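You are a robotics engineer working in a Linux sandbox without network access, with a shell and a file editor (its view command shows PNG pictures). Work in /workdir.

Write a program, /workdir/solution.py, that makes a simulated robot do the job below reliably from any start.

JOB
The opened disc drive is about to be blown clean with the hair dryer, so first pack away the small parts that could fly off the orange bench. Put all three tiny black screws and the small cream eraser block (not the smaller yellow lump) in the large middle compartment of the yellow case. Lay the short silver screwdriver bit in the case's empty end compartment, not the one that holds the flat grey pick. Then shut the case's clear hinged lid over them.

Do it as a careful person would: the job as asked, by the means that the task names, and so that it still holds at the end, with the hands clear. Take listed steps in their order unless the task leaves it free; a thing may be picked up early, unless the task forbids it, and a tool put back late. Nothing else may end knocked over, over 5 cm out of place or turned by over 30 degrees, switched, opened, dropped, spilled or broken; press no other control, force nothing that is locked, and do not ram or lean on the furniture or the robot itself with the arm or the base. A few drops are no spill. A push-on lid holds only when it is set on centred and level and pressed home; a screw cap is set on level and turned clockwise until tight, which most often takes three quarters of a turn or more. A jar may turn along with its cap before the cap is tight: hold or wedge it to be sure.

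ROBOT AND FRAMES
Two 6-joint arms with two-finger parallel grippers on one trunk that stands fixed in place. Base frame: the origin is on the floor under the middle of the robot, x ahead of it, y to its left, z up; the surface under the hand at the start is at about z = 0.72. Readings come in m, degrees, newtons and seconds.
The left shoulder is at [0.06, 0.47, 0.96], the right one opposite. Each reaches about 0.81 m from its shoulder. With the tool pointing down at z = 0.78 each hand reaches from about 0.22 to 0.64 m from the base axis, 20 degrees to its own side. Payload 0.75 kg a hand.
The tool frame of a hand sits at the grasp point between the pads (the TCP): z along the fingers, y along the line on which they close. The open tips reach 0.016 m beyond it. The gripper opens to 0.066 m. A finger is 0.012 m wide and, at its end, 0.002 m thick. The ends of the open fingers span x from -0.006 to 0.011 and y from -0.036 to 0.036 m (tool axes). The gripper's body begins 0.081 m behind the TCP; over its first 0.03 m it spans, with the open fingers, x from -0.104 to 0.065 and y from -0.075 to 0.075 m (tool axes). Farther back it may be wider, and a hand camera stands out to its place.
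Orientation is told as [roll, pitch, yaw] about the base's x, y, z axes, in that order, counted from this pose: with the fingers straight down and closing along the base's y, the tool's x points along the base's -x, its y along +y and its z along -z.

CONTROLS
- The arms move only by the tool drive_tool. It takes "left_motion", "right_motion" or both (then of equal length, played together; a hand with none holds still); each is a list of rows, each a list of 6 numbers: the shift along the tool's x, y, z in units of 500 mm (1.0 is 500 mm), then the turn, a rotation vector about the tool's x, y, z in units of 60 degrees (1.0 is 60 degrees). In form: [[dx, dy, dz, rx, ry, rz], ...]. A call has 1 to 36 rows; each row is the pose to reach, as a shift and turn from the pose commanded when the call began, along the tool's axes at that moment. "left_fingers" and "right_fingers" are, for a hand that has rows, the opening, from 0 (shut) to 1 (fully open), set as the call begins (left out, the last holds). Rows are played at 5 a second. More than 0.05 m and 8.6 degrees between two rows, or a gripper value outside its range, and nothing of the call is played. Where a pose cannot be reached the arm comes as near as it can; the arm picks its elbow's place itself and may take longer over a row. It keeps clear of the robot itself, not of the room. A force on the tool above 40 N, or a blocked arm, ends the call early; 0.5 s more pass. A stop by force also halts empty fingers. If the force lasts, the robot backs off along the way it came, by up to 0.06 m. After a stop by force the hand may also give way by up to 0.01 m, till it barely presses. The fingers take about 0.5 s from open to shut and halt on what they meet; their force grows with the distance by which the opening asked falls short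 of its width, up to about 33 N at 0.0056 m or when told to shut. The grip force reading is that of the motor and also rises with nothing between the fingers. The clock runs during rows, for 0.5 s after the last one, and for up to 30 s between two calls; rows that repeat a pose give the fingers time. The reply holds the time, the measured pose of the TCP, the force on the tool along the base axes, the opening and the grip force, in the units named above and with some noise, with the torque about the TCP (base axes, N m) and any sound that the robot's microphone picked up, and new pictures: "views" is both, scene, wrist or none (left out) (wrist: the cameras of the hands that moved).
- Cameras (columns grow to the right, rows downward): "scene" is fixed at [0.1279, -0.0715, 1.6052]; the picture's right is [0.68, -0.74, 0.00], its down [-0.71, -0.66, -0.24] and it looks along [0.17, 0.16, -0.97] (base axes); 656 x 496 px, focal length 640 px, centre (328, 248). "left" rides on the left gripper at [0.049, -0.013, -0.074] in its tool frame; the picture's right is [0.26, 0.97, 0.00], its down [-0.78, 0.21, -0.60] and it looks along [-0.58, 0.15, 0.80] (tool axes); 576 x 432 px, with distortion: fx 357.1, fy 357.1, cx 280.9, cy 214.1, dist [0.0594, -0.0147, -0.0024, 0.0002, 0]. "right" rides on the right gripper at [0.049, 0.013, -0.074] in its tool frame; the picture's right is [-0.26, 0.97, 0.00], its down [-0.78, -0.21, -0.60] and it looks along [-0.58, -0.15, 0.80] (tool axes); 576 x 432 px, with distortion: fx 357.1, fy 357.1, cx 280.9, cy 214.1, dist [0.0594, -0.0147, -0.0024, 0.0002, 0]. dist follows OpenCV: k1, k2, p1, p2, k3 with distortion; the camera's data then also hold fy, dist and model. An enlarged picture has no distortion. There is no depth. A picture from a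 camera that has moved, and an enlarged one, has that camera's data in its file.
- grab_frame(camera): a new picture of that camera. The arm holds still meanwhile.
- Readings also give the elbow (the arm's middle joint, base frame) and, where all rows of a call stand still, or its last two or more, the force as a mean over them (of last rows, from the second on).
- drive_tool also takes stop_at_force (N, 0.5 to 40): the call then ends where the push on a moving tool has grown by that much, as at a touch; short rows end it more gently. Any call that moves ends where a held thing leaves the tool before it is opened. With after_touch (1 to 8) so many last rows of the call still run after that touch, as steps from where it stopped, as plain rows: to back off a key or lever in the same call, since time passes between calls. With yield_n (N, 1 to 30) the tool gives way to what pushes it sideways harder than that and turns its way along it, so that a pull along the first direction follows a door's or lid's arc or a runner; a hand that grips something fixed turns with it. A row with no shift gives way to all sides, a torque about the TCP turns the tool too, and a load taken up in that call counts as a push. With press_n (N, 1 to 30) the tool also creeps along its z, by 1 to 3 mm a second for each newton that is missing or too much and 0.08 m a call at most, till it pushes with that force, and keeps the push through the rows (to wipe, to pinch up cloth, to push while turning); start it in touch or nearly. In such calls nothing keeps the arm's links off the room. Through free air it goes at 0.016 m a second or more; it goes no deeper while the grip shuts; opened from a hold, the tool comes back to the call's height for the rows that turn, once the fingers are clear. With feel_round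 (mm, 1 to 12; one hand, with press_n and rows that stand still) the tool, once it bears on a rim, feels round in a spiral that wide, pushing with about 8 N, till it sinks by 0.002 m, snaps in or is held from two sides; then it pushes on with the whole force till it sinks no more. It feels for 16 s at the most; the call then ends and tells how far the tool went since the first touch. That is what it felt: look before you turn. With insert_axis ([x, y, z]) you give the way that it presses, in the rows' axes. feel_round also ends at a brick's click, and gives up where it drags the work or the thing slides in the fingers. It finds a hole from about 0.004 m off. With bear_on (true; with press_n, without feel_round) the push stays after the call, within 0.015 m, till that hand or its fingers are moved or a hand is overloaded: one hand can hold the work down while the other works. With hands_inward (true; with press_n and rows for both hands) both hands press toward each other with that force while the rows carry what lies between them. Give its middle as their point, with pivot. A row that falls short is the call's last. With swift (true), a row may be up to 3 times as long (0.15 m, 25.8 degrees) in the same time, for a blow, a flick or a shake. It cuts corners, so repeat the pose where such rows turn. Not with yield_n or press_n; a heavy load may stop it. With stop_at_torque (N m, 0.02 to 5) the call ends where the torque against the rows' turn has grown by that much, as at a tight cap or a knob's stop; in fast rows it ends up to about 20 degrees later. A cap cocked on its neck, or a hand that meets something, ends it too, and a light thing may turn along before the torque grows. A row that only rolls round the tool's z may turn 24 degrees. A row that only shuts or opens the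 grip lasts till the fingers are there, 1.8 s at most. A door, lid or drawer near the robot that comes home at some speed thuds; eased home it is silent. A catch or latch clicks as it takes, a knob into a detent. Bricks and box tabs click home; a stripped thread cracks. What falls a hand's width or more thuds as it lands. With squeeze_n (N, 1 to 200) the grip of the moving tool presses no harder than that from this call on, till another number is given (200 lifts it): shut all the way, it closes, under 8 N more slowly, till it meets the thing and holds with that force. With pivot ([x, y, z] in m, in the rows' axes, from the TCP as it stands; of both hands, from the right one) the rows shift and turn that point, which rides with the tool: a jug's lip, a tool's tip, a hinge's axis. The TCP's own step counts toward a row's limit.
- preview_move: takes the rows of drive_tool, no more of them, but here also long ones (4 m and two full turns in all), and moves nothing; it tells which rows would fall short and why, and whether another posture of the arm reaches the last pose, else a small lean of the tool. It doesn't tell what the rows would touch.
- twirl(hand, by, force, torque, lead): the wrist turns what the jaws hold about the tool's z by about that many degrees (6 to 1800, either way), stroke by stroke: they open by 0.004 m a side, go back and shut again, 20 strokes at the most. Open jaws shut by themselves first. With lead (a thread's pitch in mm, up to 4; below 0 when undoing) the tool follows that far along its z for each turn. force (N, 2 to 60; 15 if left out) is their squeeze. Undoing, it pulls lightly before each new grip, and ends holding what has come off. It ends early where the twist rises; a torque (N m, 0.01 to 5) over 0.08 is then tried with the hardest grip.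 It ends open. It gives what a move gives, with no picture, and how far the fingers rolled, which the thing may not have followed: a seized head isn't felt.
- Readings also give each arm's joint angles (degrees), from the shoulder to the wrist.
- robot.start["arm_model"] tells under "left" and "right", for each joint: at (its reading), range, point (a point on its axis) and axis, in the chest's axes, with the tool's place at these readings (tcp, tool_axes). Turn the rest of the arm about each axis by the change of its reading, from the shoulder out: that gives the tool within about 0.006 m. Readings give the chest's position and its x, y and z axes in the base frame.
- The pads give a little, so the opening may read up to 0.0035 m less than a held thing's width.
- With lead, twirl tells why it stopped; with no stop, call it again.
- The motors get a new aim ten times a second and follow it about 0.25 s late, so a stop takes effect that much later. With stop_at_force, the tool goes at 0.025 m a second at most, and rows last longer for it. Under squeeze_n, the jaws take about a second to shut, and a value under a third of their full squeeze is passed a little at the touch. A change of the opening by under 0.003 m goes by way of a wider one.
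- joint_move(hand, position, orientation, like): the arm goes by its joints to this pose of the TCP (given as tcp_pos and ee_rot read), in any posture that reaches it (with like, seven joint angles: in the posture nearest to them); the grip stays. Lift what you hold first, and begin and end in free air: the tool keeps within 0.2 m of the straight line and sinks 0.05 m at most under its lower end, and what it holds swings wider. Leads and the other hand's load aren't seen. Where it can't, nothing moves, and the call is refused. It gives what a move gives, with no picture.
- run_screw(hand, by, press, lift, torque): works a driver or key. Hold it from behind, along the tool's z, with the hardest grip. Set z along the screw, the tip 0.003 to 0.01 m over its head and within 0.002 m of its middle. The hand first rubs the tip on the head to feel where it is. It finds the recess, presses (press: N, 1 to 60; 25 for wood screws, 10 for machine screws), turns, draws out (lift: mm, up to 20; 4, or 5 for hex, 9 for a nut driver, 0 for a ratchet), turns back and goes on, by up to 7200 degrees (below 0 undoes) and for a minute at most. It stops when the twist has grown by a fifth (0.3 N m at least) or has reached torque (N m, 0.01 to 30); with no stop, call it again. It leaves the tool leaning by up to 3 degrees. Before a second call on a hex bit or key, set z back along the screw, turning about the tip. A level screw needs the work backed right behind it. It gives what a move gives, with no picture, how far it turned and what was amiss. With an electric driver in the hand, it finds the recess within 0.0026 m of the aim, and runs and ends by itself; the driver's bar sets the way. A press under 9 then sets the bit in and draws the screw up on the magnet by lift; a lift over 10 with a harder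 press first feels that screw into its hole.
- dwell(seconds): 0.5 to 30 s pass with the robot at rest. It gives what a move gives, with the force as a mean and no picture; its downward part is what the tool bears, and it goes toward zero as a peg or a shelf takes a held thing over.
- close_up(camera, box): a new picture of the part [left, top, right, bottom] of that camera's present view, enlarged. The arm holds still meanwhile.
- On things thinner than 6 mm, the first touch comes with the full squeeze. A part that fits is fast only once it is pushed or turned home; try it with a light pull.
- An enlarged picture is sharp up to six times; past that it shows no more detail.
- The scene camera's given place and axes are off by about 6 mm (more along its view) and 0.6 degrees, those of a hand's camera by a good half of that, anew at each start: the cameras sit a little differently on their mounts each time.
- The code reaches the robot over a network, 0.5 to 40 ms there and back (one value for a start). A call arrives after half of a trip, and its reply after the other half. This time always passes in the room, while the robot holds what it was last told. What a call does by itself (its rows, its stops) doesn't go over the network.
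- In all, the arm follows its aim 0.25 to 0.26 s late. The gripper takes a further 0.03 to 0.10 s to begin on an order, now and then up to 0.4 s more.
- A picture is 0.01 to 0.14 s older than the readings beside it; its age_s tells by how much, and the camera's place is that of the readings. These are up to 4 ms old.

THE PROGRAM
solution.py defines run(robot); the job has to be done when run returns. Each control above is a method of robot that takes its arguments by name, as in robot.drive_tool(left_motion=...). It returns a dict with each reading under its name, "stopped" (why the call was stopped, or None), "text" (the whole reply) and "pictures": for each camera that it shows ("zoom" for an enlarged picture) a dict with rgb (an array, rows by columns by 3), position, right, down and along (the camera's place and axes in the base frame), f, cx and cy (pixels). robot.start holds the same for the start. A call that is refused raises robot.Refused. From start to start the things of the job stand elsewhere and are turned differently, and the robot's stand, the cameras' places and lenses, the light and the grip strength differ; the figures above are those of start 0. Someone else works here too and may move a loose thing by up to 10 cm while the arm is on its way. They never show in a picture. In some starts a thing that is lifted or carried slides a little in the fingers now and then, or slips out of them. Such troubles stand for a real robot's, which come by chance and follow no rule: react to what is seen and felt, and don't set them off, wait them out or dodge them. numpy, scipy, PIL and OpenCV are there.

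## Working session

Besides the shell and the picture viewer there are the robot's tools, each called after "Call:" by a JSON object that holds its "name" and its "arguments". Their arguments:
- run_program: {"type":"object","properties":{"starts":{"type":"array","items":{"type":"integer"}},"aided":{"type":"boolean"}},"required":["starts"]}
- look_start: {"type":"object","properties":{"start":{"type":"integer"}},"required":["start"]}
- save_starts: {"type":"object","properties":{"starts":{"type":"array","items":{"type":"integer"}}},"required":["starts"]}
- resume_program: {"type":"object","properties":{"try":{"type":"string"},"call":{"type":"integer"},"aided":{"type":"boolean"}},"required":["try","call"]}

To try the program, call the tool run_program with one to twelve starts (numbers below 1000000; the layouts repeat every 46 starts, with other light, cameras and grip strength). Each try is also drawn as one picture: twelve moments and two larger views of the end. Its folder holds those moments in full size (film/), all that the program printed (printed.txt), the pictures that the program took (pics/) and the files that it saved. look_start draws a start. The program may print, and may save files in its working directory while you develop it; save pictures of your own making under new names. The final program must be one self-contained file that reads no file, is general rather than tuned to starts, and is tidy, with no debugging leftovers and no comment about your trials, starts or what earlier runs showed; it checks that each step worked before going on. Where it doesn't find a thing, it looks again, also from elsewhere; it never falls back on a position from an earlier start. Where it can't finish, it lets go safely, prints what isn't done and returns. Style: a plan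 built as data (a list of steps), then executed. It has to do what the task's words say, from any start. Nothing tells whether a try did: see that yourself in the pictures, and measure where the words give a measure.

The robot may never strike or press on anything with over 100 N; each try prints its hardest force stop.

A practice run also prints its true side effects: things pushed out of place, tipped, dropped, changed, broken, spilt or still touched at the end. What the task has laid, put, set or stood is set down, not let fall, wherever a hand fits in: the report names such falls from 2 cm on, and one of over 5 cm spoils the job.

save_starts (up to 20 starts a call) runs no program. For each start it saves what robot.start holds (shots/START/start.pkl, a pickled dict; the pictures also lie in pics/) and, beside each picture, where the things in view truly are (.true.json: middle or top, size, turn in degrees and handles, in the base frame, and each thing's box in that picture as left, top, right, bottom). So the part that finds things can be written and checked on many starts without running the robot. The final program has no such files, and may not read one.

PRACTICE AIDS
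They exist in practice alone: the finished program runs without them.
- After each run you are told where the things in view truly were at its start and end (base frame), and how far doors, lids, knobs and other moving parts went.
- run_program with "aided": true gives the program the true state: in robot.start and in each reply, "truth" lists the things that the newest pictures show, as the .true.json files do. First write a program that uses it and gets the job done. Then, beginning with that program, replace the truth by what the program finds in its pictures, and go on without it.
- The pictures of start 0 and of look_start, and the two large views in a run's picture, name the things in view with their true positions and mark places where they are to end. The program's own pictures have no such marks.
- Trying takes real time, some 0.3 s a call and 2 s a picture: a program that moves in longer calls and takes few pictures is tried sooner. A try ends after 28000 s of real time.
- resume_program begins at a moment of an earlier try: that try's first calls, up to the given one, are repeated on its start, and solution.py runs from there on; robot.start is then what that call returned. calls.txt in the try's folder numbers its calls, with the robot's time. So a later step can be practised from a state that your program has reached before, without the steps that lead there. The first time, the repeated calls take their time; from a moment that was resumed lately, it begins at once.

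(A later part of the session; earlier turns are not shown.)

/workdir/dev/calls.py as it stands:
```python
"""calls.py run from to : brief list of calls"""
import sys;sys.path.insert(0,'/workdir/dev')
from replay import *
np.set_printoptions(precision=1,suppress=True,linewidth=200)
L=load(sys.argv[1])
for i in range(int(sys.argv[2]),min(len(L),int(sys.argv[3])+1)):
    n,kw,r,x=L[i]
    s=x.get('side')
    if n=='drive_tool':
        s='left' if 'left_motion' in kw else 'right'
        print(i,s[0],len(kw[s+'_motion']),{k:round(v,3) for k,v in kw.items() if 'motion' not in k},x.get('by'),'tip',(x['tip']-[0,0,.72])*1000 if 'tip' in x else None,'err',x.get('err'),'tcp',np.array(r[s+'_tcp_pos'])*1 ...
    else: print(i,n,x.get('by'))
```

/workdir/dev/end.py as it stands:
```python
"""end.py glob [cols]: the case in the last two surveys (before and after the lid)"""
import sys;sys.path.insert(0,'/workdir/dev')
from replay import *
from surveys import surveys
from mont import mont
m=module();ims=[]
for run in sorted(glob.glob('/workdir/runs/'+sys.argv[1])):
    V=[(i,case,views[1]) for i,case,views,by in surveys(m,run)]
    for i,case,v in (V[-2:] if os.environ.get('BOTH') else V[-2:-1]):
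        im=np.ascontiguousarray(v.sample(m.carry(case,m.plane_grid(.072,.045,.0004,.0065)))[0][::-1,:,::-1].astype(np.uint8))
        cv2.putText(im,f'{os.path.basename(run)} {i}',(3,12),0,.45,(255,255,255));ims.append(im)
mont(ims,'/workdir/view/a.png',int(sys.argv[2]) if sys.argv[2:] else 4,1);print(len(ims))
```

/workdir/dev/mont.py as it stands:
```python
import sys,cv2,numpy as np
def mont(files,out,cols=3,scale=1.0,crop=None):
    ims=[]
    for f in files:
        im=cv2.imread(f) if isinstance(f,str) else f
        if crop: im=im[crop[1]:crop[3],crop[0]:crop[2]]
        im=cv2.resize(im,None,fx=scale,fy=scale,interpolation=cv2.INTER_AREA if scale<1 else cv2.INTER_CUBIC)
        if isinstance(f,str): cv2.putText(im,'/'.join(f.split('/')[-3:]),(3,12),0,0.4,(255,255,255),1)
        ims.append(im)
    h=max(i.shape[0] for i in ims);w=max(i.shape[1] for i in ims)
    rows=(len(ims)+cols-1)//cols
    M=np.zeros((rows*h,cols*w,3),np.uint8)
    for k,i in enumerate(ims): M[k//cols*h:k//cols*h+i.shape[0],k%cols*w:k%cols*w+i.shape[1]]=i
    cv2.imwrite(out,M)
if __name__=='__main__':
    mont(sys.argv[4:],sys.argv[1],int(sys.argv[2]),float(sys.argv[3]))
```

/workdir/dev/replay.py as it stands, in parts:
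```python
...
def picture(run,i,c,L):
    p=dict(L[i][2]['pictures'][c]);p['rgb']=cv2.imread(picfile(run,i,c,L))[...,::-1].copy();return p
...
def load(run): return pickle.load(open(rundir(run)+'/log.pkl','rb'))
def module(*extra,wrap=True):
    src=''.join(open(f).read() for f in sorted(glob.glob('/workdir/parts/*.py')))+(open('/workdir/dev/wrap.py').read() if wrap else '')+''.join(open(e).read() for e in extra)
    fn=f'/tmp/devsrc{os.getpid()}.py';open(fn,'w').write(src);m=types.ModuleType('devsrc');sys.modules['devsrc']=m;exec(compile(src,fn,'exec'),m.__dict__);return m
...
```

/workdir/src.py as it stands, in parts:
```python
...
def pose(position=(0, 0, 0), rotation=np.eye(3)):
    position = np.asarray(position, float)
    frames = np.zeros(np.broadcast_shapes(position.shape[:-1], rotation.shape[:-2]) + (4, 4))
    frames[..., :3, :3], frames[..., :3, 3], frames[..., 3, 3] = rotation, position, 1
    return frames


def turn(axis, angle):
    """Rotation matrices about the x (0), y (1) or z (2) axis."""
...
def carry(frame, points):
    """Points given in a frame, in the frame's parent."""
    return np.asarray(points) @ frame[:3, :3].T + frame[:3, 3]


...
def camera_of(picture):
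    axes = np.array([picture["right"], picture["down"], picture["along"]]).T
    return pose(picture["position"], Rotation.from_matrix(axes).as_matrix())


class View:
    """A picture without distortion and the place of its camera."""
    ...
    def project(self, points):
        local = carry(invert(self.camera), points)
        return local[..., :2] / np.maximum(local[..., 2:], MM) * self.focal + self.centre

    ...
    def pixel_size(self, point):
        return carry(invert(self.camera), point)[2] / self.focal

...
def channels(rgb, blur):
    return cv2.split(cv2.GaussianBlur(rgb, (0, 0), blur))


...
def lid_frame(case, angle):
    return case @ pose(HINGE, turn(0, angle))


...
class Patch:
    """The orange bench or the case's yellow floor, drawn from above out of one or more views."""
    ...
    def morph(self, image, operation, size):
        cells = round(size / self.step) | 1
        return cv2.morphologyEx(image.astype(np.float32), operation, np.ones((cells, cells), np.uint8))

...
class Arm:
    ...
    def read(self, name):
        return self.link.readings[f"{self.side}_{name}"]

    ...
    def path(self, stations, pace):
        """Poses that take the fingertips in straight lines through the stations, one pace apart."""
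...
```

```bash
cd /workdir && cat parts/70_job.py
```

```text
# ---------------------------------------------------------------- the job

WORK_MIDDLE, WORK_HALF = (0.45, 0.0), (0.27, 0.46)
SEARCH_RADIUS = 0.4


class Job:
    def __init__(self, robot):
        self.link = Link(robot)
        self.arms = {side: Arm(self.link, side) for side in ("left", "right")}
        self.scene_fix = None
        self.room = None
        self.parts = []
        self.missed = []
        self.tried = []
        self.taken = Counter()

    # ---- moving about

    def travel(self, arm, goal, gap, tolerance=6 * MM):
        """Take the empty hand to a pose; the fingers are set once they are well above the bench."""
        routes = list(high_routes(arm.tool(), goal))
        route = choose_route(arm, self.room, routes, min(gap, arm.gap)) if self.room else routes[0]
        if route is None:
            raise Trouble(f"the {arm.side} hand has no free way")
        if norm(tip_of(route[0]) - arm.tip()) > 12 * MM:
            arm.move(route[:1], 20 * MM, 12 * MM)
        if norm(tip_of(route[1]) - tip_of(goal)) > MM:
            arm.move(route[1:2], gap=gap)
            arm.move([goal], 20 * MM, tolerance)
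        else:
            arm.move([goal], tolerance=tolerance, gap=gap)

    def park(self, but=None):
        for arm in self.arms.values():
            home = pose([0.28, 0.4 * np.sign(arm.shoulder[1]), 0.98], DOWN)
            if arm is not but and norm(arm.tip() - tip_of(home)) > 40 * MM:
                self.travel(arm, home, FULL_GAP, 20 * MM)

    def carry_over(self, arm, goals, width):
        """Carry a held part to above the first of the poses to which a way is free; returns that pose."""
        for goal in goals:
            route = choose_route(arm, self.room, low_routes(arm, self.room.case, raised(goal, CARRY_HEIGHT)), width)
            if route:
                for station in route:
                    arm.move([station], 20 * MM, 5 * MM)
                return goal
        raise Trouble(f"the {arm.side} hand has no free way with its load")

    # ---- looking

    def scene_view(self, box=None):
        picture = self.link.picture("scene", box)
        return View(picture, (np.eye(4) if self.scene_fix is None else self.scene_fix) @ camera_of(picture))

    def locate_case(self, whole):
        """The case and a close view of it; the first time, the camera's place is corrected to make it lie level."""
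        guess = spot_case(whole)
        if guess is None:
            raise Trouble("the yellow case is not in view")
        close = self.scene_view(zoom_box(whole, square_round(guess[:3, 3], 85 * MM)))
        first = self.scene_fix is None
        spread = np.r_[20 * MM, 20 * MM, np.array([20 * MM, 0.6 * DEG, 0.6 * DEG]) * (1 if first else 0.01), 5 * DEG]
        fits = [fit_case(close, guess @ pose(rotation=turn(2, angle)), spread, 10 * MM, np.arange(-4, 5, 2) * DEG)
                for angle in (0, np.pi)]
        found, pieces = max(fits, key=lambda fit: len(fit[1]))
        if len(pieces) < 40:
            raise Trouble("the rim of the case does not show")
        case = on_bench(found[:2, 3], yaw_of(found))
        if first:
            self.scene_fix = case @ invert(found)
            whole.camera, close.camera = self.scene_fix @ whole.camera, self.scene_fix @ close.camera
        return case, close

    def bench_views(self, whole, case):
        """Enlarged views that cover the bench round the case."""
        size = np.array(whole.rgb.shape[1::-1])
        count = int(whole.pixel_size(case[:3, 3]) / (0.65 * MM)) + 1
        points = carry(on_bench(WORK_MIDDLE), plane_grid(*WORK_HALF, 20 * MM, 0)).reshape(-1, 3)
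        tiles = np.unique(whole.project(points[norm(points - case[:3, 3]) < SEARCH_RADIUS]) * count // size, axis=0)
        boxes = [np.r_[np.maximum(tile * size / count - 4, 0), np.minimum((tile + 1) * size / count + 4, size)]
                 for tile in tiles if 0 <= tile.min() and tile.max() < count]
        return [self.scene_view([int(edge) for edge in box]) for box in boxes]

    def survey(self):
        """Map the bench with both arms out of the way."""
        self.park()
        whole = self.scene_view()
        case, close = self.locate_case(whole)
        lid_view = self.scene_view(zoom_box(whole, lid_corners(case, *np.arange(0, 181, 30) * DEG)))
        patch = Patch(self.bench_views(whole, case), on_bench(WORK_MIDDLE), *WORK_HALF, 0.5 * MM)
        self.room = Room(case, measure_lid(lid_view, case), patch, whole)
        self.parts = parts_beside(patch, whole, case, self.room.lid_angle) + parts_inside(close, case)

    def calibrate(self, side):
        """Find the errors of an arm's readings from views of the case's rim."""
        arm, case, shots = self.arms[side], self.room.case, []
        arm.errors = np.zeros_like(arm.errors)
        frames, _ = viewpoints(arm, case[:3, 3])
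        if len(frames) < 6:
            raise Trouble(f"the {side} camera cannot get near the case")
        joints = arm.joints_for(frames)
        chosen = spread_out(joints * [2, 2, 1, 2, 2, 1], int(np.abs(joints[:, 5]).argmin()), 6)
        for k in sorted(chosen, key=lambda k: -joints[k, 5]):
            self.travel(arm, frames[k], FULL_GAP, 15 * MM)
            view, angles = arm.look(square_round(case[:3, 3], 85 * MM))
            found, pieces = fit_case(view, case, np.r_[[30 * MM] * 3, [6 * DEG] * 3], 55 * MM,
                                     np.arange(-14, 15, 2) * DEG, np.arange(0.91, 1.1, 0.03))
            if len(pieces) > 25:
                shots.append(Shot(view, angles, trace_rim(view, found, MM)))
                fit_errors(arm, case, shots, 2.0)
        if len(shots) < 5 or refine_errors(arm, case, shots) < 5:
            raise Trouble(f"the {side} camera's views of the case do not agree")
        self.park()
        if norm(self.locate_case(self.scene_view())[0][:3, 3] - case[:3, 3]) > 3 * MM:
            raise Trouble("the case has moved meanwhile")

    def look_from_hand(self, arm, frame, target):
        """Add what a hand camera sees round a point to the known parts."""
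        self.park(but=arm)
        self.travel(arm, frame, FULL_GAP, 15 * MM)
        view, _ = arm.look(square_round(target, 90 * MM))
        patch = Patch([view], on_bench(target), 0.12, 0.12, 0.3 * MM)
        found = parts_beside(patch, view, self.room.case, self.room.lid_angle)
        if norm(target - self.room.case[:3, 3]) < MM:
            found += parts_inside(view, self.room.case)
        self.parts = without_doubles(self.parts + found)

    def lookouts(self, target, count):
        """Arms and poses for looks at a point, the first from straight above."""
        options = [(arm, frame, toward) for arm in self.arms.values() for frame, toward in zip(*viewpoints(arm, target))
                   if toward[2] > 0.8]
        ways = np.array([toward for _, _, toward in options])
        for k in spread_out(ways, int(ways[:, 2].argmax()), count) if options else ():
            yield *options[k][:2], target

    def search(self, enough, widely):
        """Look into the case with the hands, and then over the bench round it, until enough has been seen."""
        middle = self.room.case[:3, 3]
        targets = carry(on_bench(WORK_MIDDLE), plane_grid(0.15, 0.3, 0.15, 0)).reshape(-1, 3) if widely else ()
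        targets = sorted((target for target in targets if not self.room.is_built_up(target)),
                         key=lambda target: norm(target - middle))
        for lookout in itertools.chain(self.lookouts(middle, 3), *(self.lookouts(target, 1) for target in targets)):
            if enough():
                return
            with suppress(Trouble):
                self.look_from_hand(*lookout)

    def find_again(self, arm, part):
        """The part as the hand camera sees it from close by."""
        half = part.kind.length / 2 + 25 * MM
        view, _ = arm.look(square_round(part.centre, half))
        patch = Patch([view], on_bench(part.centre), half + 10 * MM, half + 10 * MM, 0.2 * MM, part.in_case)
        for other in sorted(patch.parts(), key=lambda other: norm(other.centre - part.centre)):
            if other.kind is part.kind and norm(other.centre - part.centre) < (5 * MM if part.in_case else 14 * MM):
                if part.kind is SCREW:
                    other, likeness = fit_screw(view, replace(other, yaw=part.yaw))
                else:
                    likeness = np.cos(4 * wrap(other.yaw - part.yaw, np.pi)) * (np.cos(other.yaw - part.yaw) ** 2 > 0.5)
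                if likeness > 0.55:
                    return replace(other, yaw=part.yaw + wrap(other.yaw - part.yaw, np.pi))
        raise Trouble(f"the {part.kind.name} is not where it was seen")

    def sight_case(self, arm):
        """The case as the hand camera sees it from close by."""
        view, _ = arm.look(carry(self.room.case, CASE_CORNERS))
        inside = Patch([view], shifted(self.room.case, UP * (RIM - PART_HEIGHT / 2)), 62 * MM, 34 * MM, MM)
        bench_showing = np.sum((inside.morph(inside.tint, cv2.MORPH_OPEN, 6 * MM) > 0.26) & inside.clear)
        view.clear[:] = 1
        spread = np.r_[2 * MM, 2 * MM, 0.5 * MM, 0.2 * DEG, 0.2 * DEG, 1.5 * DEG]
        found, pieces = refine_case(view, self.room.case, spread, trace_rim(view, self.room.case, 4 * MM))
        if len(pieces) < 8 or bench_showing > 250:
            raise Trouble("the case is not where it was seen")
        return found

    # ---- handling a part

    def approach(self, part, spot):
        """Bring an open hand over a part; the grip is chosen anew if it lies otherwise than it seemed from afar."""
        self.room.take_out(part)
        for _ in range(3):
            grip = plan_grip(self.arms.values(), self.room, part, spot, self.tried)
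            self.tried.append(grip.touching())
            self.park(but=grip.arm)
            self.travel(grip.arm, backed_off(grip.touching(), HOVER), grip.width + GRASP_ROOM, 3.5 * MM)
            part = self.find_again(grip.arm, part)
            if part.upright == grip.part.upright and abs(part.yaw - grip.part.yaw) < 15 * DEG:
                return replace(grip, part=part)
            self.tried.pop()
        raise Trouble(f"the views of the {part.kind.name} do not agree")

    def straddle(self, grip):
        """Feel for the surface on both sides of the part and bring the open fingers to the height of the grip."""
        arm, touching = grip.arm, grip.touching()
        arm.move([backed_off(touching, 13 * MM)], 6 * MM, 2.5 * MM)
        arm.move([shifted(touching, UP * 4.5 * MM)], 3 * MM, np.array([1.5, 1.5, 2.5]) * MM)
        arm.feel_down(touching, 6 * MM, 2.5 * MM)
        grip.surface = arm.tip()[2] - tip_of(touching)[2]
        if grip.surface > 6.5 * MM:
            raise Trouble(f"the fingers do not get down beside the {grip.part.kind.name}")
        if grip.part.upright:
            arm.move([grip.holding()], 3 * MM, np.array([1.3, 1.3, 1.0]) * MM)

    def check_hold(self, grip):
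        if not grip.arm.holds_something() or not -4.5 * MM < grip.arm.read("finger_gap") - grip.width < 3 * MM:
            raise Trouble(f"the {grip.part.kind.name} is not properly in the fingers")

    def lift(self, grip):
        arm, part = grip.arm, grip.part
        self.taken[part.kind] += 1
        arm.set_fingers(0, 6, pressing=not part.upright, squeeze_n=part.kind.squeeze)
        arm.move([raised(grip.holding(), CARRY_HEIGHT, True)], 6 * MM, 5 * MM)
        self.check_hold(grip)

    def lay(self, grip, spot):
        arm = grip.arm
        release = self.carry_over(arm, plan_releases(grip, self.room, spot)[0][:12], grip.width)
        release = self.sight_case(arm) @ invert(self.room.case) @ shifted(release, UP * max(grip.surface, 0))
        arm.move([raised(release, RIM + 5 * MM + grip.height)], 5 * MM, np.array([1.2, 1.2, 2.5]) * MM)
        self.check_hold(grip)
        arm.glide([release], 3 * MM)
        tip, goal = arm.tip(), tip_of(release)
        if norm((tip - goal)[:2]) > 6 * MM or tip[2] > max(goal[2], BENCH_Z + RIM) + 3 * MM:
            raise Trouble(f"the {grip.part.kind.name} does not go into its compartment")
        arm.let_go()
        arm.glide([raised(release, CARRY_HEIGHT)], 4 * MM)

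    def put_back(self, grip):
        """Set down what the fingers hold, if possible where it came from."""
        arm, grasp = grip.arm, grip.holding()
        with suppress(Trouble):
            if norm(arm.tip() - tip_of(grasp)) > 50 * MM:
                arm.move([raised(arm.tool(), CARRY_HEIGHT)], 6 * MM)
                self.carry_over(arm, [raised(grasp, CARRY_HEIGHT, True)], arm.read("finger_gap"))
            arm.move([backed_off(grasp, 8 * MM)], 6 * MM)
        with suppress(Trouble):
            arm.feel_down(arm.tool(), arm.tip()[2] - BENCH_Z)
        arm.let_go()

    def transfer(self, part, spot):
        try:
            grip = self.approach(part, spot)
        except Trouble:
            self.missed.append(part)
            raise
        self.straddle(grip)
        try:
            self.lift(grip)
            self.lay(grip, spot)
        except Trouble:
            if grip.arm.holds_something():
                self.put_back(grip)
            raise

    # ---- the steps

    def loose(self, kind):
        """Parts that are still to be packed, the surest first, without those that the hands keep missing."""
        misses = {part: sum(map(part.matches, self.missed)) for part in self.parts}
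        parts = [part for part in self.parts if part.kind is kind and not part.packed and misses[part] < 3]
        return sorted(parts, key=lambda part: part.doubt + 0.3 * misses[part])

    def signs(self, kind, number):
        """Two signs that so many parts are packed: they show in their compartment, and they lie nowhere else."""
        packed = sum(part.kind is kind and part.packed for part in self.parts)
        return min(packed, self.taken[kind]) >= number, len(self.loose(kind)) <= len(kind.spots) - number

    def pack(self, kind, number):
        self.search(lambda: self.loose(kind) or all(self.signs(kind, number)), widely=True)
        if not all(self.signs(kind, number)):
            if not self.loose(kind):
                raise Trouble(f"no {kind.name} is to be seen")
            self.transfer(self.loose(kind)[0], kind.spots[number - 1])
            self.survey()
            self.search(lambda: self.signs(kind, number)[0], widely=False)
            if not any(self.signs(kind, number)):
                raise Trouble(f"the {kind.name} is not in its compartment")
        self.tried = []

    def check_contents(self, kind):
        number = len(kind.spots)
        self.search(lambda: self.signs(kind, number)[0], widely=True)
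        if not any(self.signs(kind, number)):
            self.pack(kind, number)

    def shut_lid(self):
        arm, arc = plan_lid_push(list(self.arms.values()), self.room)
        self.park(but=arm)
        self.travel(arm, arc[0], 0, 3 * MM)
        clicks, self.room.lid_angle = self.link.clicks, 0.0
        arm.glide(arc[1:], 5 * MM)
        for firmness in (4 * MM, 10 * MM):
            if self.link.clicks == clicks:
                arm.feel_down(arc[-1], 15 * MM, firmness)
        caught = self.link.clicks > clicks or arm.tip()[2] < tip_of(arc[-1])[2] + 4 * MM
        arm.glide([raised(arc[-1], 45 * MM)], 5 * MM)
        self.survey()
        if not caught or self.room.lid_angle > 12 * DEG:
            raise Trouble("the lid has not caught")


@dataclass(frozen=True)
class Step:
    what: str
    action: Callable
    arguments: tuple = ()
    tries: int = 3


PLAN = [
    Step("map the bench", Job.survey),
    Step("calibrate the left arm", Job.calibrate, ("left",)),
    Step("calibrate the right arm", Job.calibrate, ("right",)),
    Step("put the first screw in the middle compartment", Job.pack, (SCREW, 1), tries=6),
    Step("put the second screw in the middle compartment", Job.pack, (SCREW, 2), tries=6),
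    Step("put the third screw in the middle compartment", Job.pack, (SCREW, 3), tries=6),
    Step("put the eraser in the middle compartment", Job.pack, (ERASER, 1), tries=6),
    Step("lay the bit in the empty end compartment", Job.pack, (BIT, 1), tries=6),
    Step("check that the screws are still in the case", Job.check_contents, (SCREW,), tries=12),
    Step("check that the eraser is still in the case", Job.check_contents, (ERASER,), tries=8),
    Step("check that the bit is still in the case", Job.check_contents, (BIT,), tries=8),
    Step("shut the lid", Job.shut_lid),
    Step("take the hands clear", Job.park),
]


def carry_out(job, step):
    """Whether the step worked; after each failure the arms withdraw and the bench is mapped anew."""
    for _ in range(step.tries):
        try:
            step.action(job, *step.arguments)
            return True
        except Trouble as trouble:
            print(f"Could not {step.what} at this attempt: {trouble}.")
        with suppress(Trouble):
            job.survey()
    return False


def run(robot):
    job = Job(robot)
    for number, step in enumerate(PLAN):
        if not carry_out(job, step):
            print("Not done: " + "; ".join(left.what for left in PLAN[number:]) + ".")
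            return
    print("The screws, the eraser and the bit are packed and the lid is shut.")
```

```bash
cd /workdir && ls runs/025_start69 && cut -c1-250 runs/025_start69/dev.txt | head -30; echo; cut -c1-250 runs/025_start72/dev.txt | head -20; cat dev/show.py; cat dev/build.sh
```

```text
calls.txt
dev.txt
film
film.png
log.pkl
pics
printed.txt
solution.py
11 survey [377.44 -61.97] 0.1 lid 5 s(434,-210|0.17) s(558,-204|0.28) s(255,79|0.22) s(257,206|0.18) e(416,63|0.08) b(294,88|0.00)
24 cal left [-0.3   0.64 -0.86  1.27 -5.51  2.24] [ 3.25  0.09 -4.82] [ 0.07 -0.63 -0.49] [-22.95   7.63  -0.17] 6 [(57, 0.5), (39, 0.71), (61, 0.24), (61, 0.32), (62, 0.44), (56, 0.54)]
39 cal right [-1.22 -0.28  0.22  2.94  1.89  3.39] [2.52 3.62 3.21] [-0.08  0.18  0.14] [2.16 7.48 0.05] 6 [(60, 0.31), (61, 0.25), (62, 0.39), (62, 0.41), (60, 0.33), (62, 0.26)]
43 TROUBLE no arm can take the screw where it lies
52 survey [377.45 -61.97] 0.1 lid 5 s(434,-210|0.16) s(547,-208|0.40) s(558,-204|0.29) s(255,79|0.21) s(257,206|0.19) e(416,63|0.08) b(294,88|0.00)
52 TROUBLE no arm can take the screw where it lies
61 survey [377.45 -61.97] 0.1 lid 5 s(434,-210|0.15) s(547,-208|0.42) s(558,-204|0.29) s(255,79|0.22) s(257,206|0.20) e(416,63|0.08) b(294,88|0.00)
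61 TROUBLE no arm can take the screw where it lies
70 survey [377.45 -61.97] 0.1 lid 5 s(434,-210|0.16) s(547,-209|0.39) s(558,-204|0.28) s(256,79|0.21) s(257,206|0.19) e(416,63|0.08) b(294,88|0.00)
70 TROUBLE no arm can take the screw where it lies
79 survey [377.45 -61.95] 0.1 lid 5 s(434,-210|0.17) s(548,-208|0.40) s(558,-204|0.29) s(255,79|0.21) s(257,206|0.19) e(416,63|0.08) b(294,88|0.00)
79 TROUBLE no arm can take the screw where it lies
88 survey [377.45 -61.96] 0.1 lid 5 s(434,-210|0.16) s(548,-208|0.40) s(558,-204|0.29) s(255,79|0.22) s(257,206|0.18) e(416,63|0.08) b(294,88|0.00)
88 TROUBLE no arm can take the screw where it lies
97 survey [377.45 -61.95] 0.1 lid 5 s(434,-210|0.16) s(547,-208|0.43) s(558,-204|0.29) s(255,79|0.21) s(257,206|0.18) e(416,63|0.08) b(294,88|0.00)

11 survey [480.04 -78.64] -179.9 lid 16 s(550,-141|0.45) s(330,99|0.19) s(407,111|0.25) b(321,-46|0.02) e(498,0|0.05)
23 cal left [ 1.79 -0.51  0.19 -5.02 -0.68  1.15] [ 1.72  3.37 -0.24] [ 0.08 -0.03 -0.03] [-3.38 -2.93  0.04] 6 [(56, 0.47), (51, 0.35), (58, 0.6), (51, 0.28), (56, 0.6), (58, 0.62)]
38 cal right [-0.01 -0.42  0.2   1.6   0.1   2.27] [ 3.72 -5.38  0.59] [ 0.15  0.   -0.02] [  3.23 -10.54  -0.01] 6 [(56, 0.62), (57, 0.67), (59, 0.62), (58, 0.52), (51, 0.44), (57, 0.41)]
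41 TROUBLE no arm can take the screw where it lies
50 survey [480.02 -78.64] -179.9 lid 15 s(550,-141|0.45) s(330,99|0.19) s(407,111|0.25) b(321,-46|0.02) e(498,0|0.05) s?(-54,28|1.29)
50 TROUBLE no arm can take the screw where it lies
59 survey [480.03 -78.62] -179.9 lid 15 s(550,-141|0.45) s(330,99|0.19) s(407,111|0.25) b(321,-46|0.02) e(498,0|0.05) s?(-54,28|1.30)
59 TROUBLE no arm can take the screw where it lies
68 survey [480.02 -78.65] -179.9 lid 16 s(550,-141|0.45) s(330,99|0.19) s(407,111|0.25) b(321,-46|0.02) e(498,0|0.05) s?(-54,28|1.30)
68 TROUBLE no arm can take the screw where it lies
77 survey [480.02 -78.65] -179.9 lid 16 s(550,-141|0.45) s(330,99|0.19) s(407,111|0.25) b(321,-46|0.02) e(498,0|0.05) s?(-54,28|1.29)
77 TROUBLE no arm can take the screw where it lies
86 survey [480.01 -78.66] -179.8 lid 15 s(550,-141|0.45) s(330,99|0.19) s(407,111|0.25) b(321,-46|0.02) e(498,0|0.05) s?(-54,28|1.29)
86 TROUBLE no arm can take the screw where it lies
95 survey [480.02 -78.63] -179.9 lid 16 s(550,-141|0.45) s(330,99|0.19) s(407,111|0.26) b(321,-46|0.02) e(498,0|0.05) s?(-54,28|1.30)
"""show.py run cols scale  idx|by ... : montage of the program's pictures with projected fingertips and case rim"""
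import sys;sys.path.insert(0,'/workdir/dev')
from replay import *
from mont import mont
m=module()
def draw(run,i,L,marks=True):
    v=view(m,run,i,L);x=L[i][3];im=np.ascontiguousarray(v.rgb[...,::-1].astype(np.uint8))
    def dots(P,c):
        for u in v.project(P):
            if np.abs(u).max()<5000: cv2.circle(im,tuple(int(round(a)) for a in u),2,c,-1)
    if marks and 'tool' in x:
        dots(m.carry(x['tool'],[[.008,s*x['gap']/2,.0163] for s in (1,-1)]),(0,255,0))
        if x.get('case') is not None: dots(m.carry(x['case'],m.RIM_MIDDLES),(255,0,0))
    if marks and 'centre' in x: dots([x['centre']+np.array([np.cos(x['yaw']),np.sin(x['yaw']),0])*d for d in ((0,) if x['kind']=='screw' else (-.02,0,.02))],(255,255,0))
    cv2.putText(im,f"{os.path.basename(rundir(run))[4:]} {i} {x.get('by')}",(4,22),0,0.75,(255,255,255),2);return im
if __name__=='__main__':
    ims=[]
    for run in sorted(glob.glob('/workdir/runs/'+sys.argv[1])):
        L=load(run)
        for a in sys.argv[4:]:
            ims+=[draw(run,i,L,not os.environ.get('RAW')) for i in ([int(a)] if a.isdigit() else [i for i,e in enumerate(L) if e[3].get('by')==a and 'camera' in e[3]])]
    mont(ims,'/workdir/view/a.png',int(sys.argv[2]),float(sys.argv[3]));print(len(ims))
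cd /workdir; cat parts/*.py > src.py
if [ "$1" = final ]; then cp src.py solution.py; else cat src.py dev/wrap.py $1 > solution.py; fi
```

```bash
cd /workdir && cat dev/replay.py && ls runs/025_start69/pics | head -12 && python dev/calls.py 025_start69 0 12 | cut -c1-200
```

```text
"""load(run) -> log with pictures; module(extra) -> program namespace with dev hooks; Replay(run) -> robot feeding logged replies"""
import pickle,glob,cv2,numpy as np,types,sys,os
def rundir(run): return sorted(glob.glob(f'/workdir/runs/{run}'))[0] if not run.startswith('/') else run
def picture(run,i,c,L):
    p=dict(L[i][2]['pictures'][c]);p['rgb']=cv2.imread(picfile(run,i,c,L))[...,::-1].copy();return p
def picfile(run,i,c,L): return sorted(glob.glob(f'{rundir(run)}/pics/*_{c}.png'),key=lambda f:int(os.path.basename(f).split('_')[0]))[sum(c in e[2]['pictures'] for e in L[:i])]
def load(run): return pickle.load(open(rundir(run)+'/log.pkl','rb'))
def module(*extra,wrap=True):
    src=''.join(open(f).read() for f in sorted(glob.glob('/workdir/parts/*.py')))+(open('/workdir/dev/wrap.py').read() if wrap else '')+''.join(open(e).read() for e in extra)
    fn=f'/tmp/devsrc{os.getpid()}.py';open(fn,'w').write(src);m=types.ModuleType('devsrc');sys.modules['devsrc']=m;exec(compile(src,fn,'exec'),m.__dict__);return m
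class End(BaseException): pass
class Replay:
    class Refused(Exception): pass
    def __init__(s,run,until=None):
        s.run=run;s.L=load(run);s.i=0;s.until=until or len(s.L)-1;s.start=s.reply(0)
    def reply(s,i):
        r=dict(s.L[i][2]);r['pictures']={c:picture(s.run,i,c,s.L) for c in r['pictures']};return r
    def __getattr__(s,name):
        def f(**kw):
            s.i+=1
            if s.i>s.until or s.L[s.i][0]!=name: raise End(s.i,name)
            return s.reply(s.i)
        return f
def view(m,run,i,L):
    c=next(iter(L[i][2]['pictures']));x=L[i][3];v=m.View(picture(run,i,c,L),x['camera'])
    if 'tool' in x: v.hide_fingers(x['tool'],x['gap'])
    return v
000_left.json
000_left.png
000_right.json
000_right.png
000_scene.json
000_scene.png
004_scene.json
004_scene.png
005_zoom.json
005_zoom.png
006_zoom.json
006_zoom.png
0 start None
1 l 16 {'left_fingers': 1.0} move/travel tip [275.8 399.7 242.9] err [-1.2 -0.3 -1.1] tcp [278.9 399.8 978.9] F [ 6.7 -3.  -1.8] gap 66.1 0.2  
2 r 11 {'right_fingers': 1.0} move/travel tip [ 276.9 -398.7  243. ] err [-0.1  1.3 -1. ] tcp [ 279.9 -398.8  979. ] F [11.2  4.7  0.8] gap 66.1 0.1  
3 grab_frame survey
4 close_up locate_case
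5 close_up survey
6 close_up bench_views
7 close_up bench_views
8 close_up bench_views
9 close_up bench_views
10 close_up bench_views
11 close_up bench_views
12 l 33 {'left_fingers': 1.0} move/travel tip [396.1 -83.1 133.7] err [-1.6 -1.  -1.3] tcp [387.1 -77.2 865.9] F [-9.8 22.2 -0.5] gap 66.1 0.1  
```

```bash
cd /workdir && cat dev/wrap.py; cat dev/surveys.py; ls dev
```

```text
# ================= dev wrapper
import pickle, sys, time, traceback, functools
np.set_printoptions(precision=2, suppress=True, linewidth=200)
LOG = []
TXT = open('dev.txt', 'w') if __name__ != 'devsrc' else sys.stdout
def say(*a):
    print(len(LOG) - 1, *a, file=TXT); TXT.flush()
def strip(r):
    r = dict(r); r['pictures'] = {c: {k: v for k, v in p.items() if k != 'rgb'} for c, p in r.get('pictures', {}).items()}; return r
class Recorder:
    def __init__(s, robot):
        s._r = robot; s.start = robot.start; s.Refused = robot.Refused; LOG.append(['start', {}, strip(robot.start), {}])
    def __getattr__(s, name):
        def f(**kw):
            r = getattr(s._r, name)(**kw); LOG.append([name, kw, strip(r), {}])
            ex = [l for l in r['text'].split('\n') if not l.startswith(('left_', 'right_', 'chest', 'clock', 'left joints', 'right joints', 'truth', 'taken')) and 'times; it has' not in l]
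            if ex or r['stopped']: say('   !!', r['stopped'], ex)
            return r
        return f
def hook(owner, name, after):
    f = owner[name] if isinstance(owner, dict) else getattr(owner, name)
    @functools.wraps(f)
    def g(*a, **k):
        t = time.process_time(); r = f(*a, **k); g.dt = time.process_time() - t
        try: after(r, *a, **k)
        except Exception: say('hook', name, traceback.format_exc())
        return r
    if isinstance(owner, dict): owner[name] = g
    else: setattr(owner, name, g)
G = globals()
def _look(r, arm, pts, *a, **k): LOG[-1][3].update(camera=r[0].camera, tool=arm.tool_at(r[1]), gap=arm.read('finger_gap'), joints=r[1], by=sys._getframe(2).f_code.co_name, side=arm.side, points=pts, case=JOB[0].room.case if JOB and JOB[0].room else None)
hook(Arm, 'look', _look)
hook(Job, 'scene_view', lambda r, j, *a, **k: LOG[-1][3].update(camera=r.camera, by=sys._getframe(2).f_code.co_name))
JOB = []; FS = []
hook(G, 'fit_screw', lambda r, *a: FS.append(r[1]))
hook(Job, '__init__', lambda r, j, *a: JOB.append(j))
hook(Arm, 'follow', lambda r, arm, path, gap=None, learning=.4: LOG[-1][3].update(side=arm.side, path=np.array(path), aim=arm.aim, q=arm.joints(), ways=arm.ways, tip=arm.tip(), lead=arm.lead.copy(), press=not learning, err=(arm.tip() - tip_of(arm.tool_at(path[-1]))) / MM, by=sys._getframe(2).f_code.co_name + '/' + sys._getframe(3).f_code.co_name))
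def _cal(n, arm, case, shots):
    e = arm.errors; say('cal', arm.side, e[:6] / DEG, e[6:9] / MM, e[9:12] / DEG, e[12:] / MM, n, [(len(s.seen[0]), round(float(np.sqrt(np.mean(s.misses(arm, case, e) ** 2))), 2)) for s in shots]); LOG[-1][3].update(errors=e)
hook(G, 'refine_errors', _cal)
def _pp(j, p): return p.kind.name[0] + ('+' if p.packed else '?' if p.in_case else '') + '(%d,%d|%.2f)' % (*((carry(invert(j.room.case), p.centre) if p.in_case else p.centre)[:2] / MM), p.doubt)
def _sur(r, j):
    say('survey', j.room.case[:2, 3] / MM, round(yaw_of(j.room.case) / DEG, 1), 'lid', round(j.room.lid_angle / DEG), *[_pp(j, p) for p in j.parts]); LOG[-1][3].update(case=j.room.case, fix=j.scene_fix)
hook(Job, 'survey', _sur)
hook(Job, 'look_from_hand', lambda r, j, arm, f, t: say('  handlook', arm.side, t[:2] / MM, *[_pp(j, p) for p in j.parts]))
hook(Job, 'find_again', lambda r, j, arm, p: (say('  seen', p.kind.name, (r.centre - p.centre)[:2] / MM, round(wrap(r.yaw - p.yaw, np.pi) / DEG, 1), 'up' if r.upright else '', round(FS[-1], 2) if p.kind is SCREW else ''), LOG[-1][3].update(kind=p.kind.name, centre=r.centre, yaw=r.yaw)))
hook(Job, 'sight_case', lambda r, j, arm: say('  case off', (invert(j.room.case) @ r)[:3, 3] / MM, round(yaw_of(invert(j.room.case) @ r) / DEG, 1)))
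hook(Job, 'check_hold', lambda r, j, g: say('  holds', g.arm.read('finger_gap'), 'z', round((g.arm.tip()[2] - BENCH_Z) / MM)))
hook(Arm, 'feel_down', lambda r, arm, f, *a, **k: say('  touch', (arm.tip() - tip_of(f)) / MM))
def _glide(r, arm, st, pace):
    if pace < 10 * MM: c = invert(JOB[0].room.case); say('  glide', carry(c, tip_of(st[-1])) / MM, 'err', c[:3, :3] @ (arm.tip() - tip_of(st[-1])) / MM)
hook(Arm, 'glide', _glide)
hook(G, 'plan_grip', lambda g, arms, room, p, *a: say('grip', p.kind.name, p.centre[:2] / MM, g.arm.side, np.array([g.across, g.pitch, g.roll]) / DEG, 't', round(plan_grip.dt, 1)))
hook(G, 'plan_lid_push', lambda r, arms, room: say('lid', r[0].side, (invert(room.case) @ r[1][0])[:3, [0, 2]].T.ravel(), 't', round(plan_lid_push.dt, 1)))
hook(Trouble, '__init__', lambda r, t, msg: say('TROUBLE', msg))
PLAN = [Step(s.what, getattr(Job, s.action.__name__), s.arguments, s.tries) for s in PLAN]
_run = G.get('run')
def run(robot):
    try:
        (G.get('trial') or _run)(Recorder(robot))
    except Exception:
        say(traceback.format_exc()); print(traceback.format_exc()[-400:])
    finally:
        if __name__ != 'devsrc': pickle.dump(LOG, open('log.pkl', 'wb'))
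"""surveys(run) yields (index, case, views, whole) of each logged survey"""
from replay import *
def surveys(m,run):
    L=load(run);views=[]
    for i,e in enumerate(L):
        x=e[3]
        if 'camera' in x and 'tool' not in x:
            if e[0]=='grab_frame': views=[]
            views.append(i)
        if 'fix' in x:
            V=[]
            for k in views:
                p=picture(run,k,next(iter(L[k][2]['pictures'])),L);V.append(m.View(p,x['fix']@m.camera_of(p)))
            yield i,x['case'],V,[L[k][3].get('by') for k in views]
base0.py
build.sh
calls.py
dbg.py
e1.py
e2.py
e3.py
end.py
fails.py
fake.py
fit1.py
fit2.py
fit3.py
fit4.py
fit5.py
g1.py
g2.py
g3.py
g4.py
g5.py
k1.py
kin0.py
lagfit.py
last_build.py
ls.py
ls2.py
mont.py
moves.py
pics.py
plot.py
ps.py
raw.py
rect.py
replay.py
show.py
spot.py
sub.py
surveys.py
t_cal.py
t_cand.py
t_fa.py
t_in.py
t_open.py
t_ps.py
t_scr.py
t_shift.py
t_sv.py
t_touch.py
t_try.py
wrap.py
x1.py
x2.py
x3.py
```

```bash
cd /workdir && cat > dev/lids.py <<'E'
"""collect lid views of all logged surveys -> /tmp/lids.pkl"""
import sys;sys.path.insert(0,'/workdir/dev')
from surveys import *
m=module(wrap=False);out=[]
for run in sorted(glob.glob('/workdir/runs/0[12]*')):
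    if not os.path.exists(run+'/log.pkl'): continue
    L=load(run)
    S=[(i,e[3]) for i,e in enumerate(L) if 'fix' in e[3]]
    if not S: continue
    shut='lid is shut' in open(run+'/printed.txt').read()
    for n,(i,x) in enumerate(S):
        if n not in (0,len(S)-2,len(S)-1): continue
        ks=[k for k in range(i,max(i-14,0),-1) if L[k][0]=='close_up' and L[k][3].get('by')=='survey']
        if not ks: continue
        k=ks[0];p=picture(run,k,'zoom',L)
        out.append(dict(run=os.path.basename(run),i=k,pic=p,cam=x['fix']@m.camera_of(p),case=x['case'],shut=shut and n==len(S)-1))
pickle.dump(out,open('/tmp/lids.pkl','wb'));print(len(out))
E
python dev/lids.py
cat > dev/t_lid.py <<'E'
import sys;sys.path.insert(0,'/workdir/dev')
from replay import *
from mont import mont
m=module(wrap=False);D=pickle.load(open('/tmp/lids.pkl','rb'));ims=[]
from scipy import ndimage
for d in D:
    v=m.View(d['pic'],d['cam']);case=d['case']
    cells = m.MM / v.pixel_size(case[:3, 3])
    blue = np.log(cv2.GaussianBlur(v.rgb[..., 2], (0, 0), 0.4 * cells) + 25)
    lines = ndimage.maximum_filter(ndimage.white_tophat(blue, round(5 * cells)), round(2 * cells))
    angles = np.arange(181) * m.DEG
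    pixels = np.array([v.project(m.carry(m.lid_frame(case, a), m.LID_EDGES)) for a in angles])
    s = np.tanh(ndimage.map_coordinates(lines, [pixels[..., 1], pixels[..., 0]], order=1)/.3).mean(axis=1)
    t=0 if d['shut'] else 110
    near=np.abs(np.arange(181)-t)<=6;far=np.abs(np.arange(181)-t)>15
    mar=s[near].max()-s[far].max()
    if mar<0.12:
        print(d['run'],d['i'],t,s.argmax(),round(s[near].max(),2),round(mar,2))
        if d['i']<8 or d['shut']:
            im=np.ascontiguousarray(v.rgb[...,::-1].astype(np.uint8))
            for u in pixels[t][::4]: cv2.circle(im,tuple(int(a) for a in u),1,(255,0,0),-1)
            cv2.putText(im,d['run'],(4,22),0,0.75,(255,255,255),2);ims.append((mar,im))
ims.sort(key=lambda a:a[0]);mont([a[1] for a in ims[:6]],'/workdir/view/a.png',3,0.9)
E
python dev/t_lid.py
```

```text
147
010_start0 12 110 180 0.0 -0.05
010_start0 197 110 180 0.0 -0.05
011_start0 12 110 180 0.0 -0.05
012_start3 12 110 0 0.0 0.0
012_start3 255 110 0 0.0 0.0
012_start3 318 110 0 0.0 0.0
012_start41 12 110 0 0.0 0.0
023_start65 214 0 0 0.98 0.07
025_start69 5 110 5 0.78 -0.01
025_start69 82 110 5 0.77 -0.02
025_start69 91 110 5 0.77 -0.01
025_start72 5 110 16 0.13 -0.51
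025_start72 80 110 15 0.13 -0.52
025_start72 89 110 16 0.12 -0.52
025_start76 239 0 5 0.99 0.06
```

View /workdir/view/a.png

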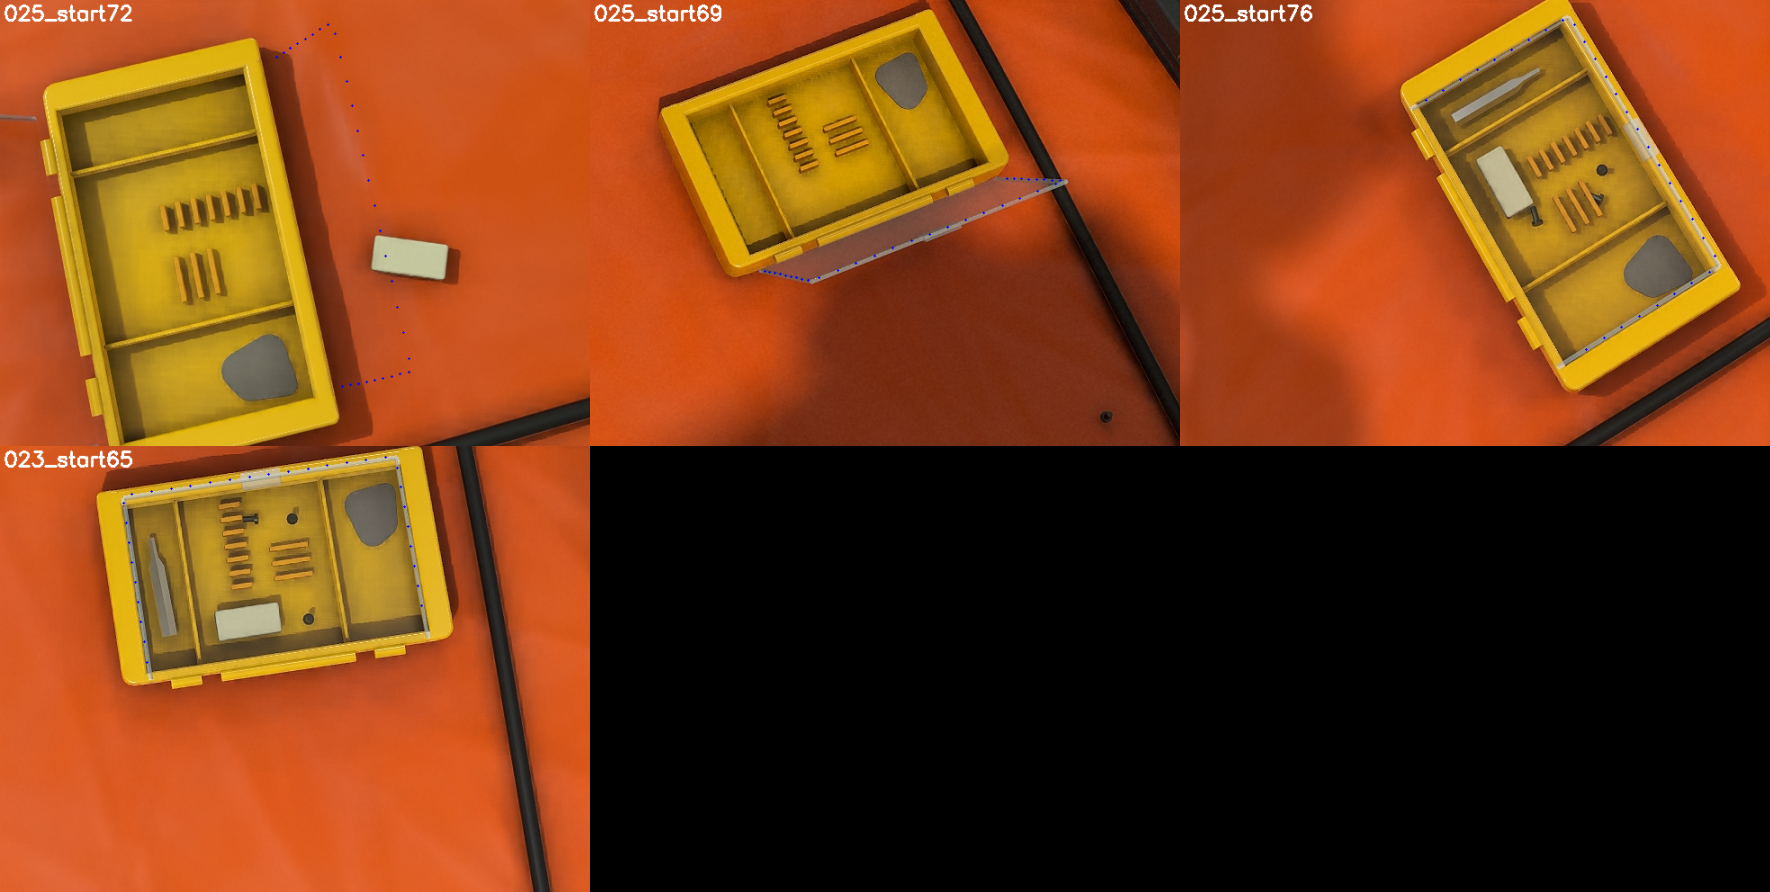

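```bash
cd /workdir && cat > dev/t_lid2.py <<'E'
import sys;sys.path.insert(0,'/workdir/dev')
from replay import *
m=module(wrap=False);D=[d for d in pickle.load(open('/tmp/lids.pkl','rb')) if d['run']>'013']
from scipy import ndimage
angles = np.arange(181) * m.DEG
def top(a,cells): return ndimage.white_tophat(a, round(5 * cells))
V={
 'old':lambda r,g,b,c:top(np.log(b+25),c)/.3,
 'o60':lambda r,g,b,c:top(np.log(b+60),c)/.3,
 'o100':lambda r,g,b,c:top(np.log(b+100),c)/.2,
 'max.3':lambda r,g,b,c:top(np.maximum(b-.3*r,0),c)/25,
 'max.25':lambda r,g,b,c:top(np.maximum(b-.25*r,0),c)/20,
 'maxg.4':lambda r,g,b,c:top(np.maximum(b-.4*g,0),c)/15,
 'maxg.5':lambda r,g,b,c:top(np.maximum(b-.5*g,0),c)/15,
}
R={k:[] for k in V};P=[]
for d in D:
    v=m.View(d['pic'],d['cam']);case=d['case']
    cells = m.MM / v.pixel_size(case[:3, 3])
    r,g,b=m.channels(v.rgb,0.4*cells)
    pixels = np.array([v.project(m.carry(m.lid_frame(case, a), m.LID_EDGES)) for a in angles])
    flip=d['run']=='025_start72'
    for k,f in V.items():
        if flip: continue
        lines = ndimage.maximum_filter(f(r,g,b,cells), round(2 * cells))
        s = np.tanh(ndimage.map_coordinates(lines, [pixels[..., 1], pixels[..., 0]], order=1)).mean(axis=1)
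        t=0 if d['shut'] else 110
        near=np.abs(np.arange(181)-t)<=6;far=np.abs(np.arange(181)-t)>30
        R[k].append((d['shut'],s[near].max()-s[far].max(),s.argmax()-t))
    a=[]
    for ang in (0,np.pi):
        c=case@m.pose(rotation=m.turn(2,ang+flip*np.pi))
        p=m.Patch([v],c@m.pose([40*m.MM,0,0]),16*m.MM,32*m.MM,m.MM,in_case=True)
        a.append(p.morph(p.tint,cv2.MORPH_DILATE,11*m.MM).min())
    P.append(a)
for k,r in R.items():
    r=np.array(r)
    for sh in (0,1):
        q=r[r[:,0]==sh];print(k,sh,len(q),'margin',np.sort(q[:,1])[:4].round(2),'err',q[:,2].min(),q[:,2].max())
P=np.array(P);print('pick',np.sort(P[:,0])[-5:],np.sort(P[:,1])[:5],np.sort(P[:,1]-P[:,0])[:5])
E
python dev/t_lid2.py
```

```text
old 0 112 margin [-0.02 -0.01 -0.01  0.14] err -105.0 3.0
old 1 25 margin [0.15 0.19 0.26 0.26] err 0.0 6.0
o60 0 112 margin [0.12 0.13 0.13 0.13] err -1.0 3.0
o60 1 25 margin [0.19 0.3  0.31 0.32] err 0.0 5.0
o100 0 112 margin [0.16 0.17 0.17 0.17] err -1.0 3.0
o100 1 25 margin [0.25 0.32 0.33 0.35] err 0.0 5.0
max.3 0 112 margin [0.58 0.58 0.58 0.59] err -1.0 3.0
max.3 1 25 margin [0.55 0.58 0.59 0.59] err 0.0 5.0
max.25 0 112 margin [0.51 0.51 0.51 0.51] err -1.0 3.0
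max.25 1 25 margin [0.52 0.54 0.55 0.57] err 0.0 5.0
maxg.4 0 112 margin [0.56 0.58 0.58 0.58] err -1.0 3.0
maxg.4 1 25 margin [0.53 0.56 0.58 0.58] err 0.0 4.0
maxg.5 0 112 margin [0.67 0.67 0.67 0.67] err -1.0 3.0
maxg.5 1 25 margin [0.57 0.57 0.6  0.61] err 0.0 4.0
pick [0.10482629 0.10670098 0.12029759 0.12036777 0.1234718 ] [0.01237507 0.05714492 0.06880967 0.06974892 0.08198817] [-0.01842115  0.01277     0.01981733  0.02460618  0.02974401]
```

```bash
cd /workdir && python dev/end.py '025*'
```

```text
12
```

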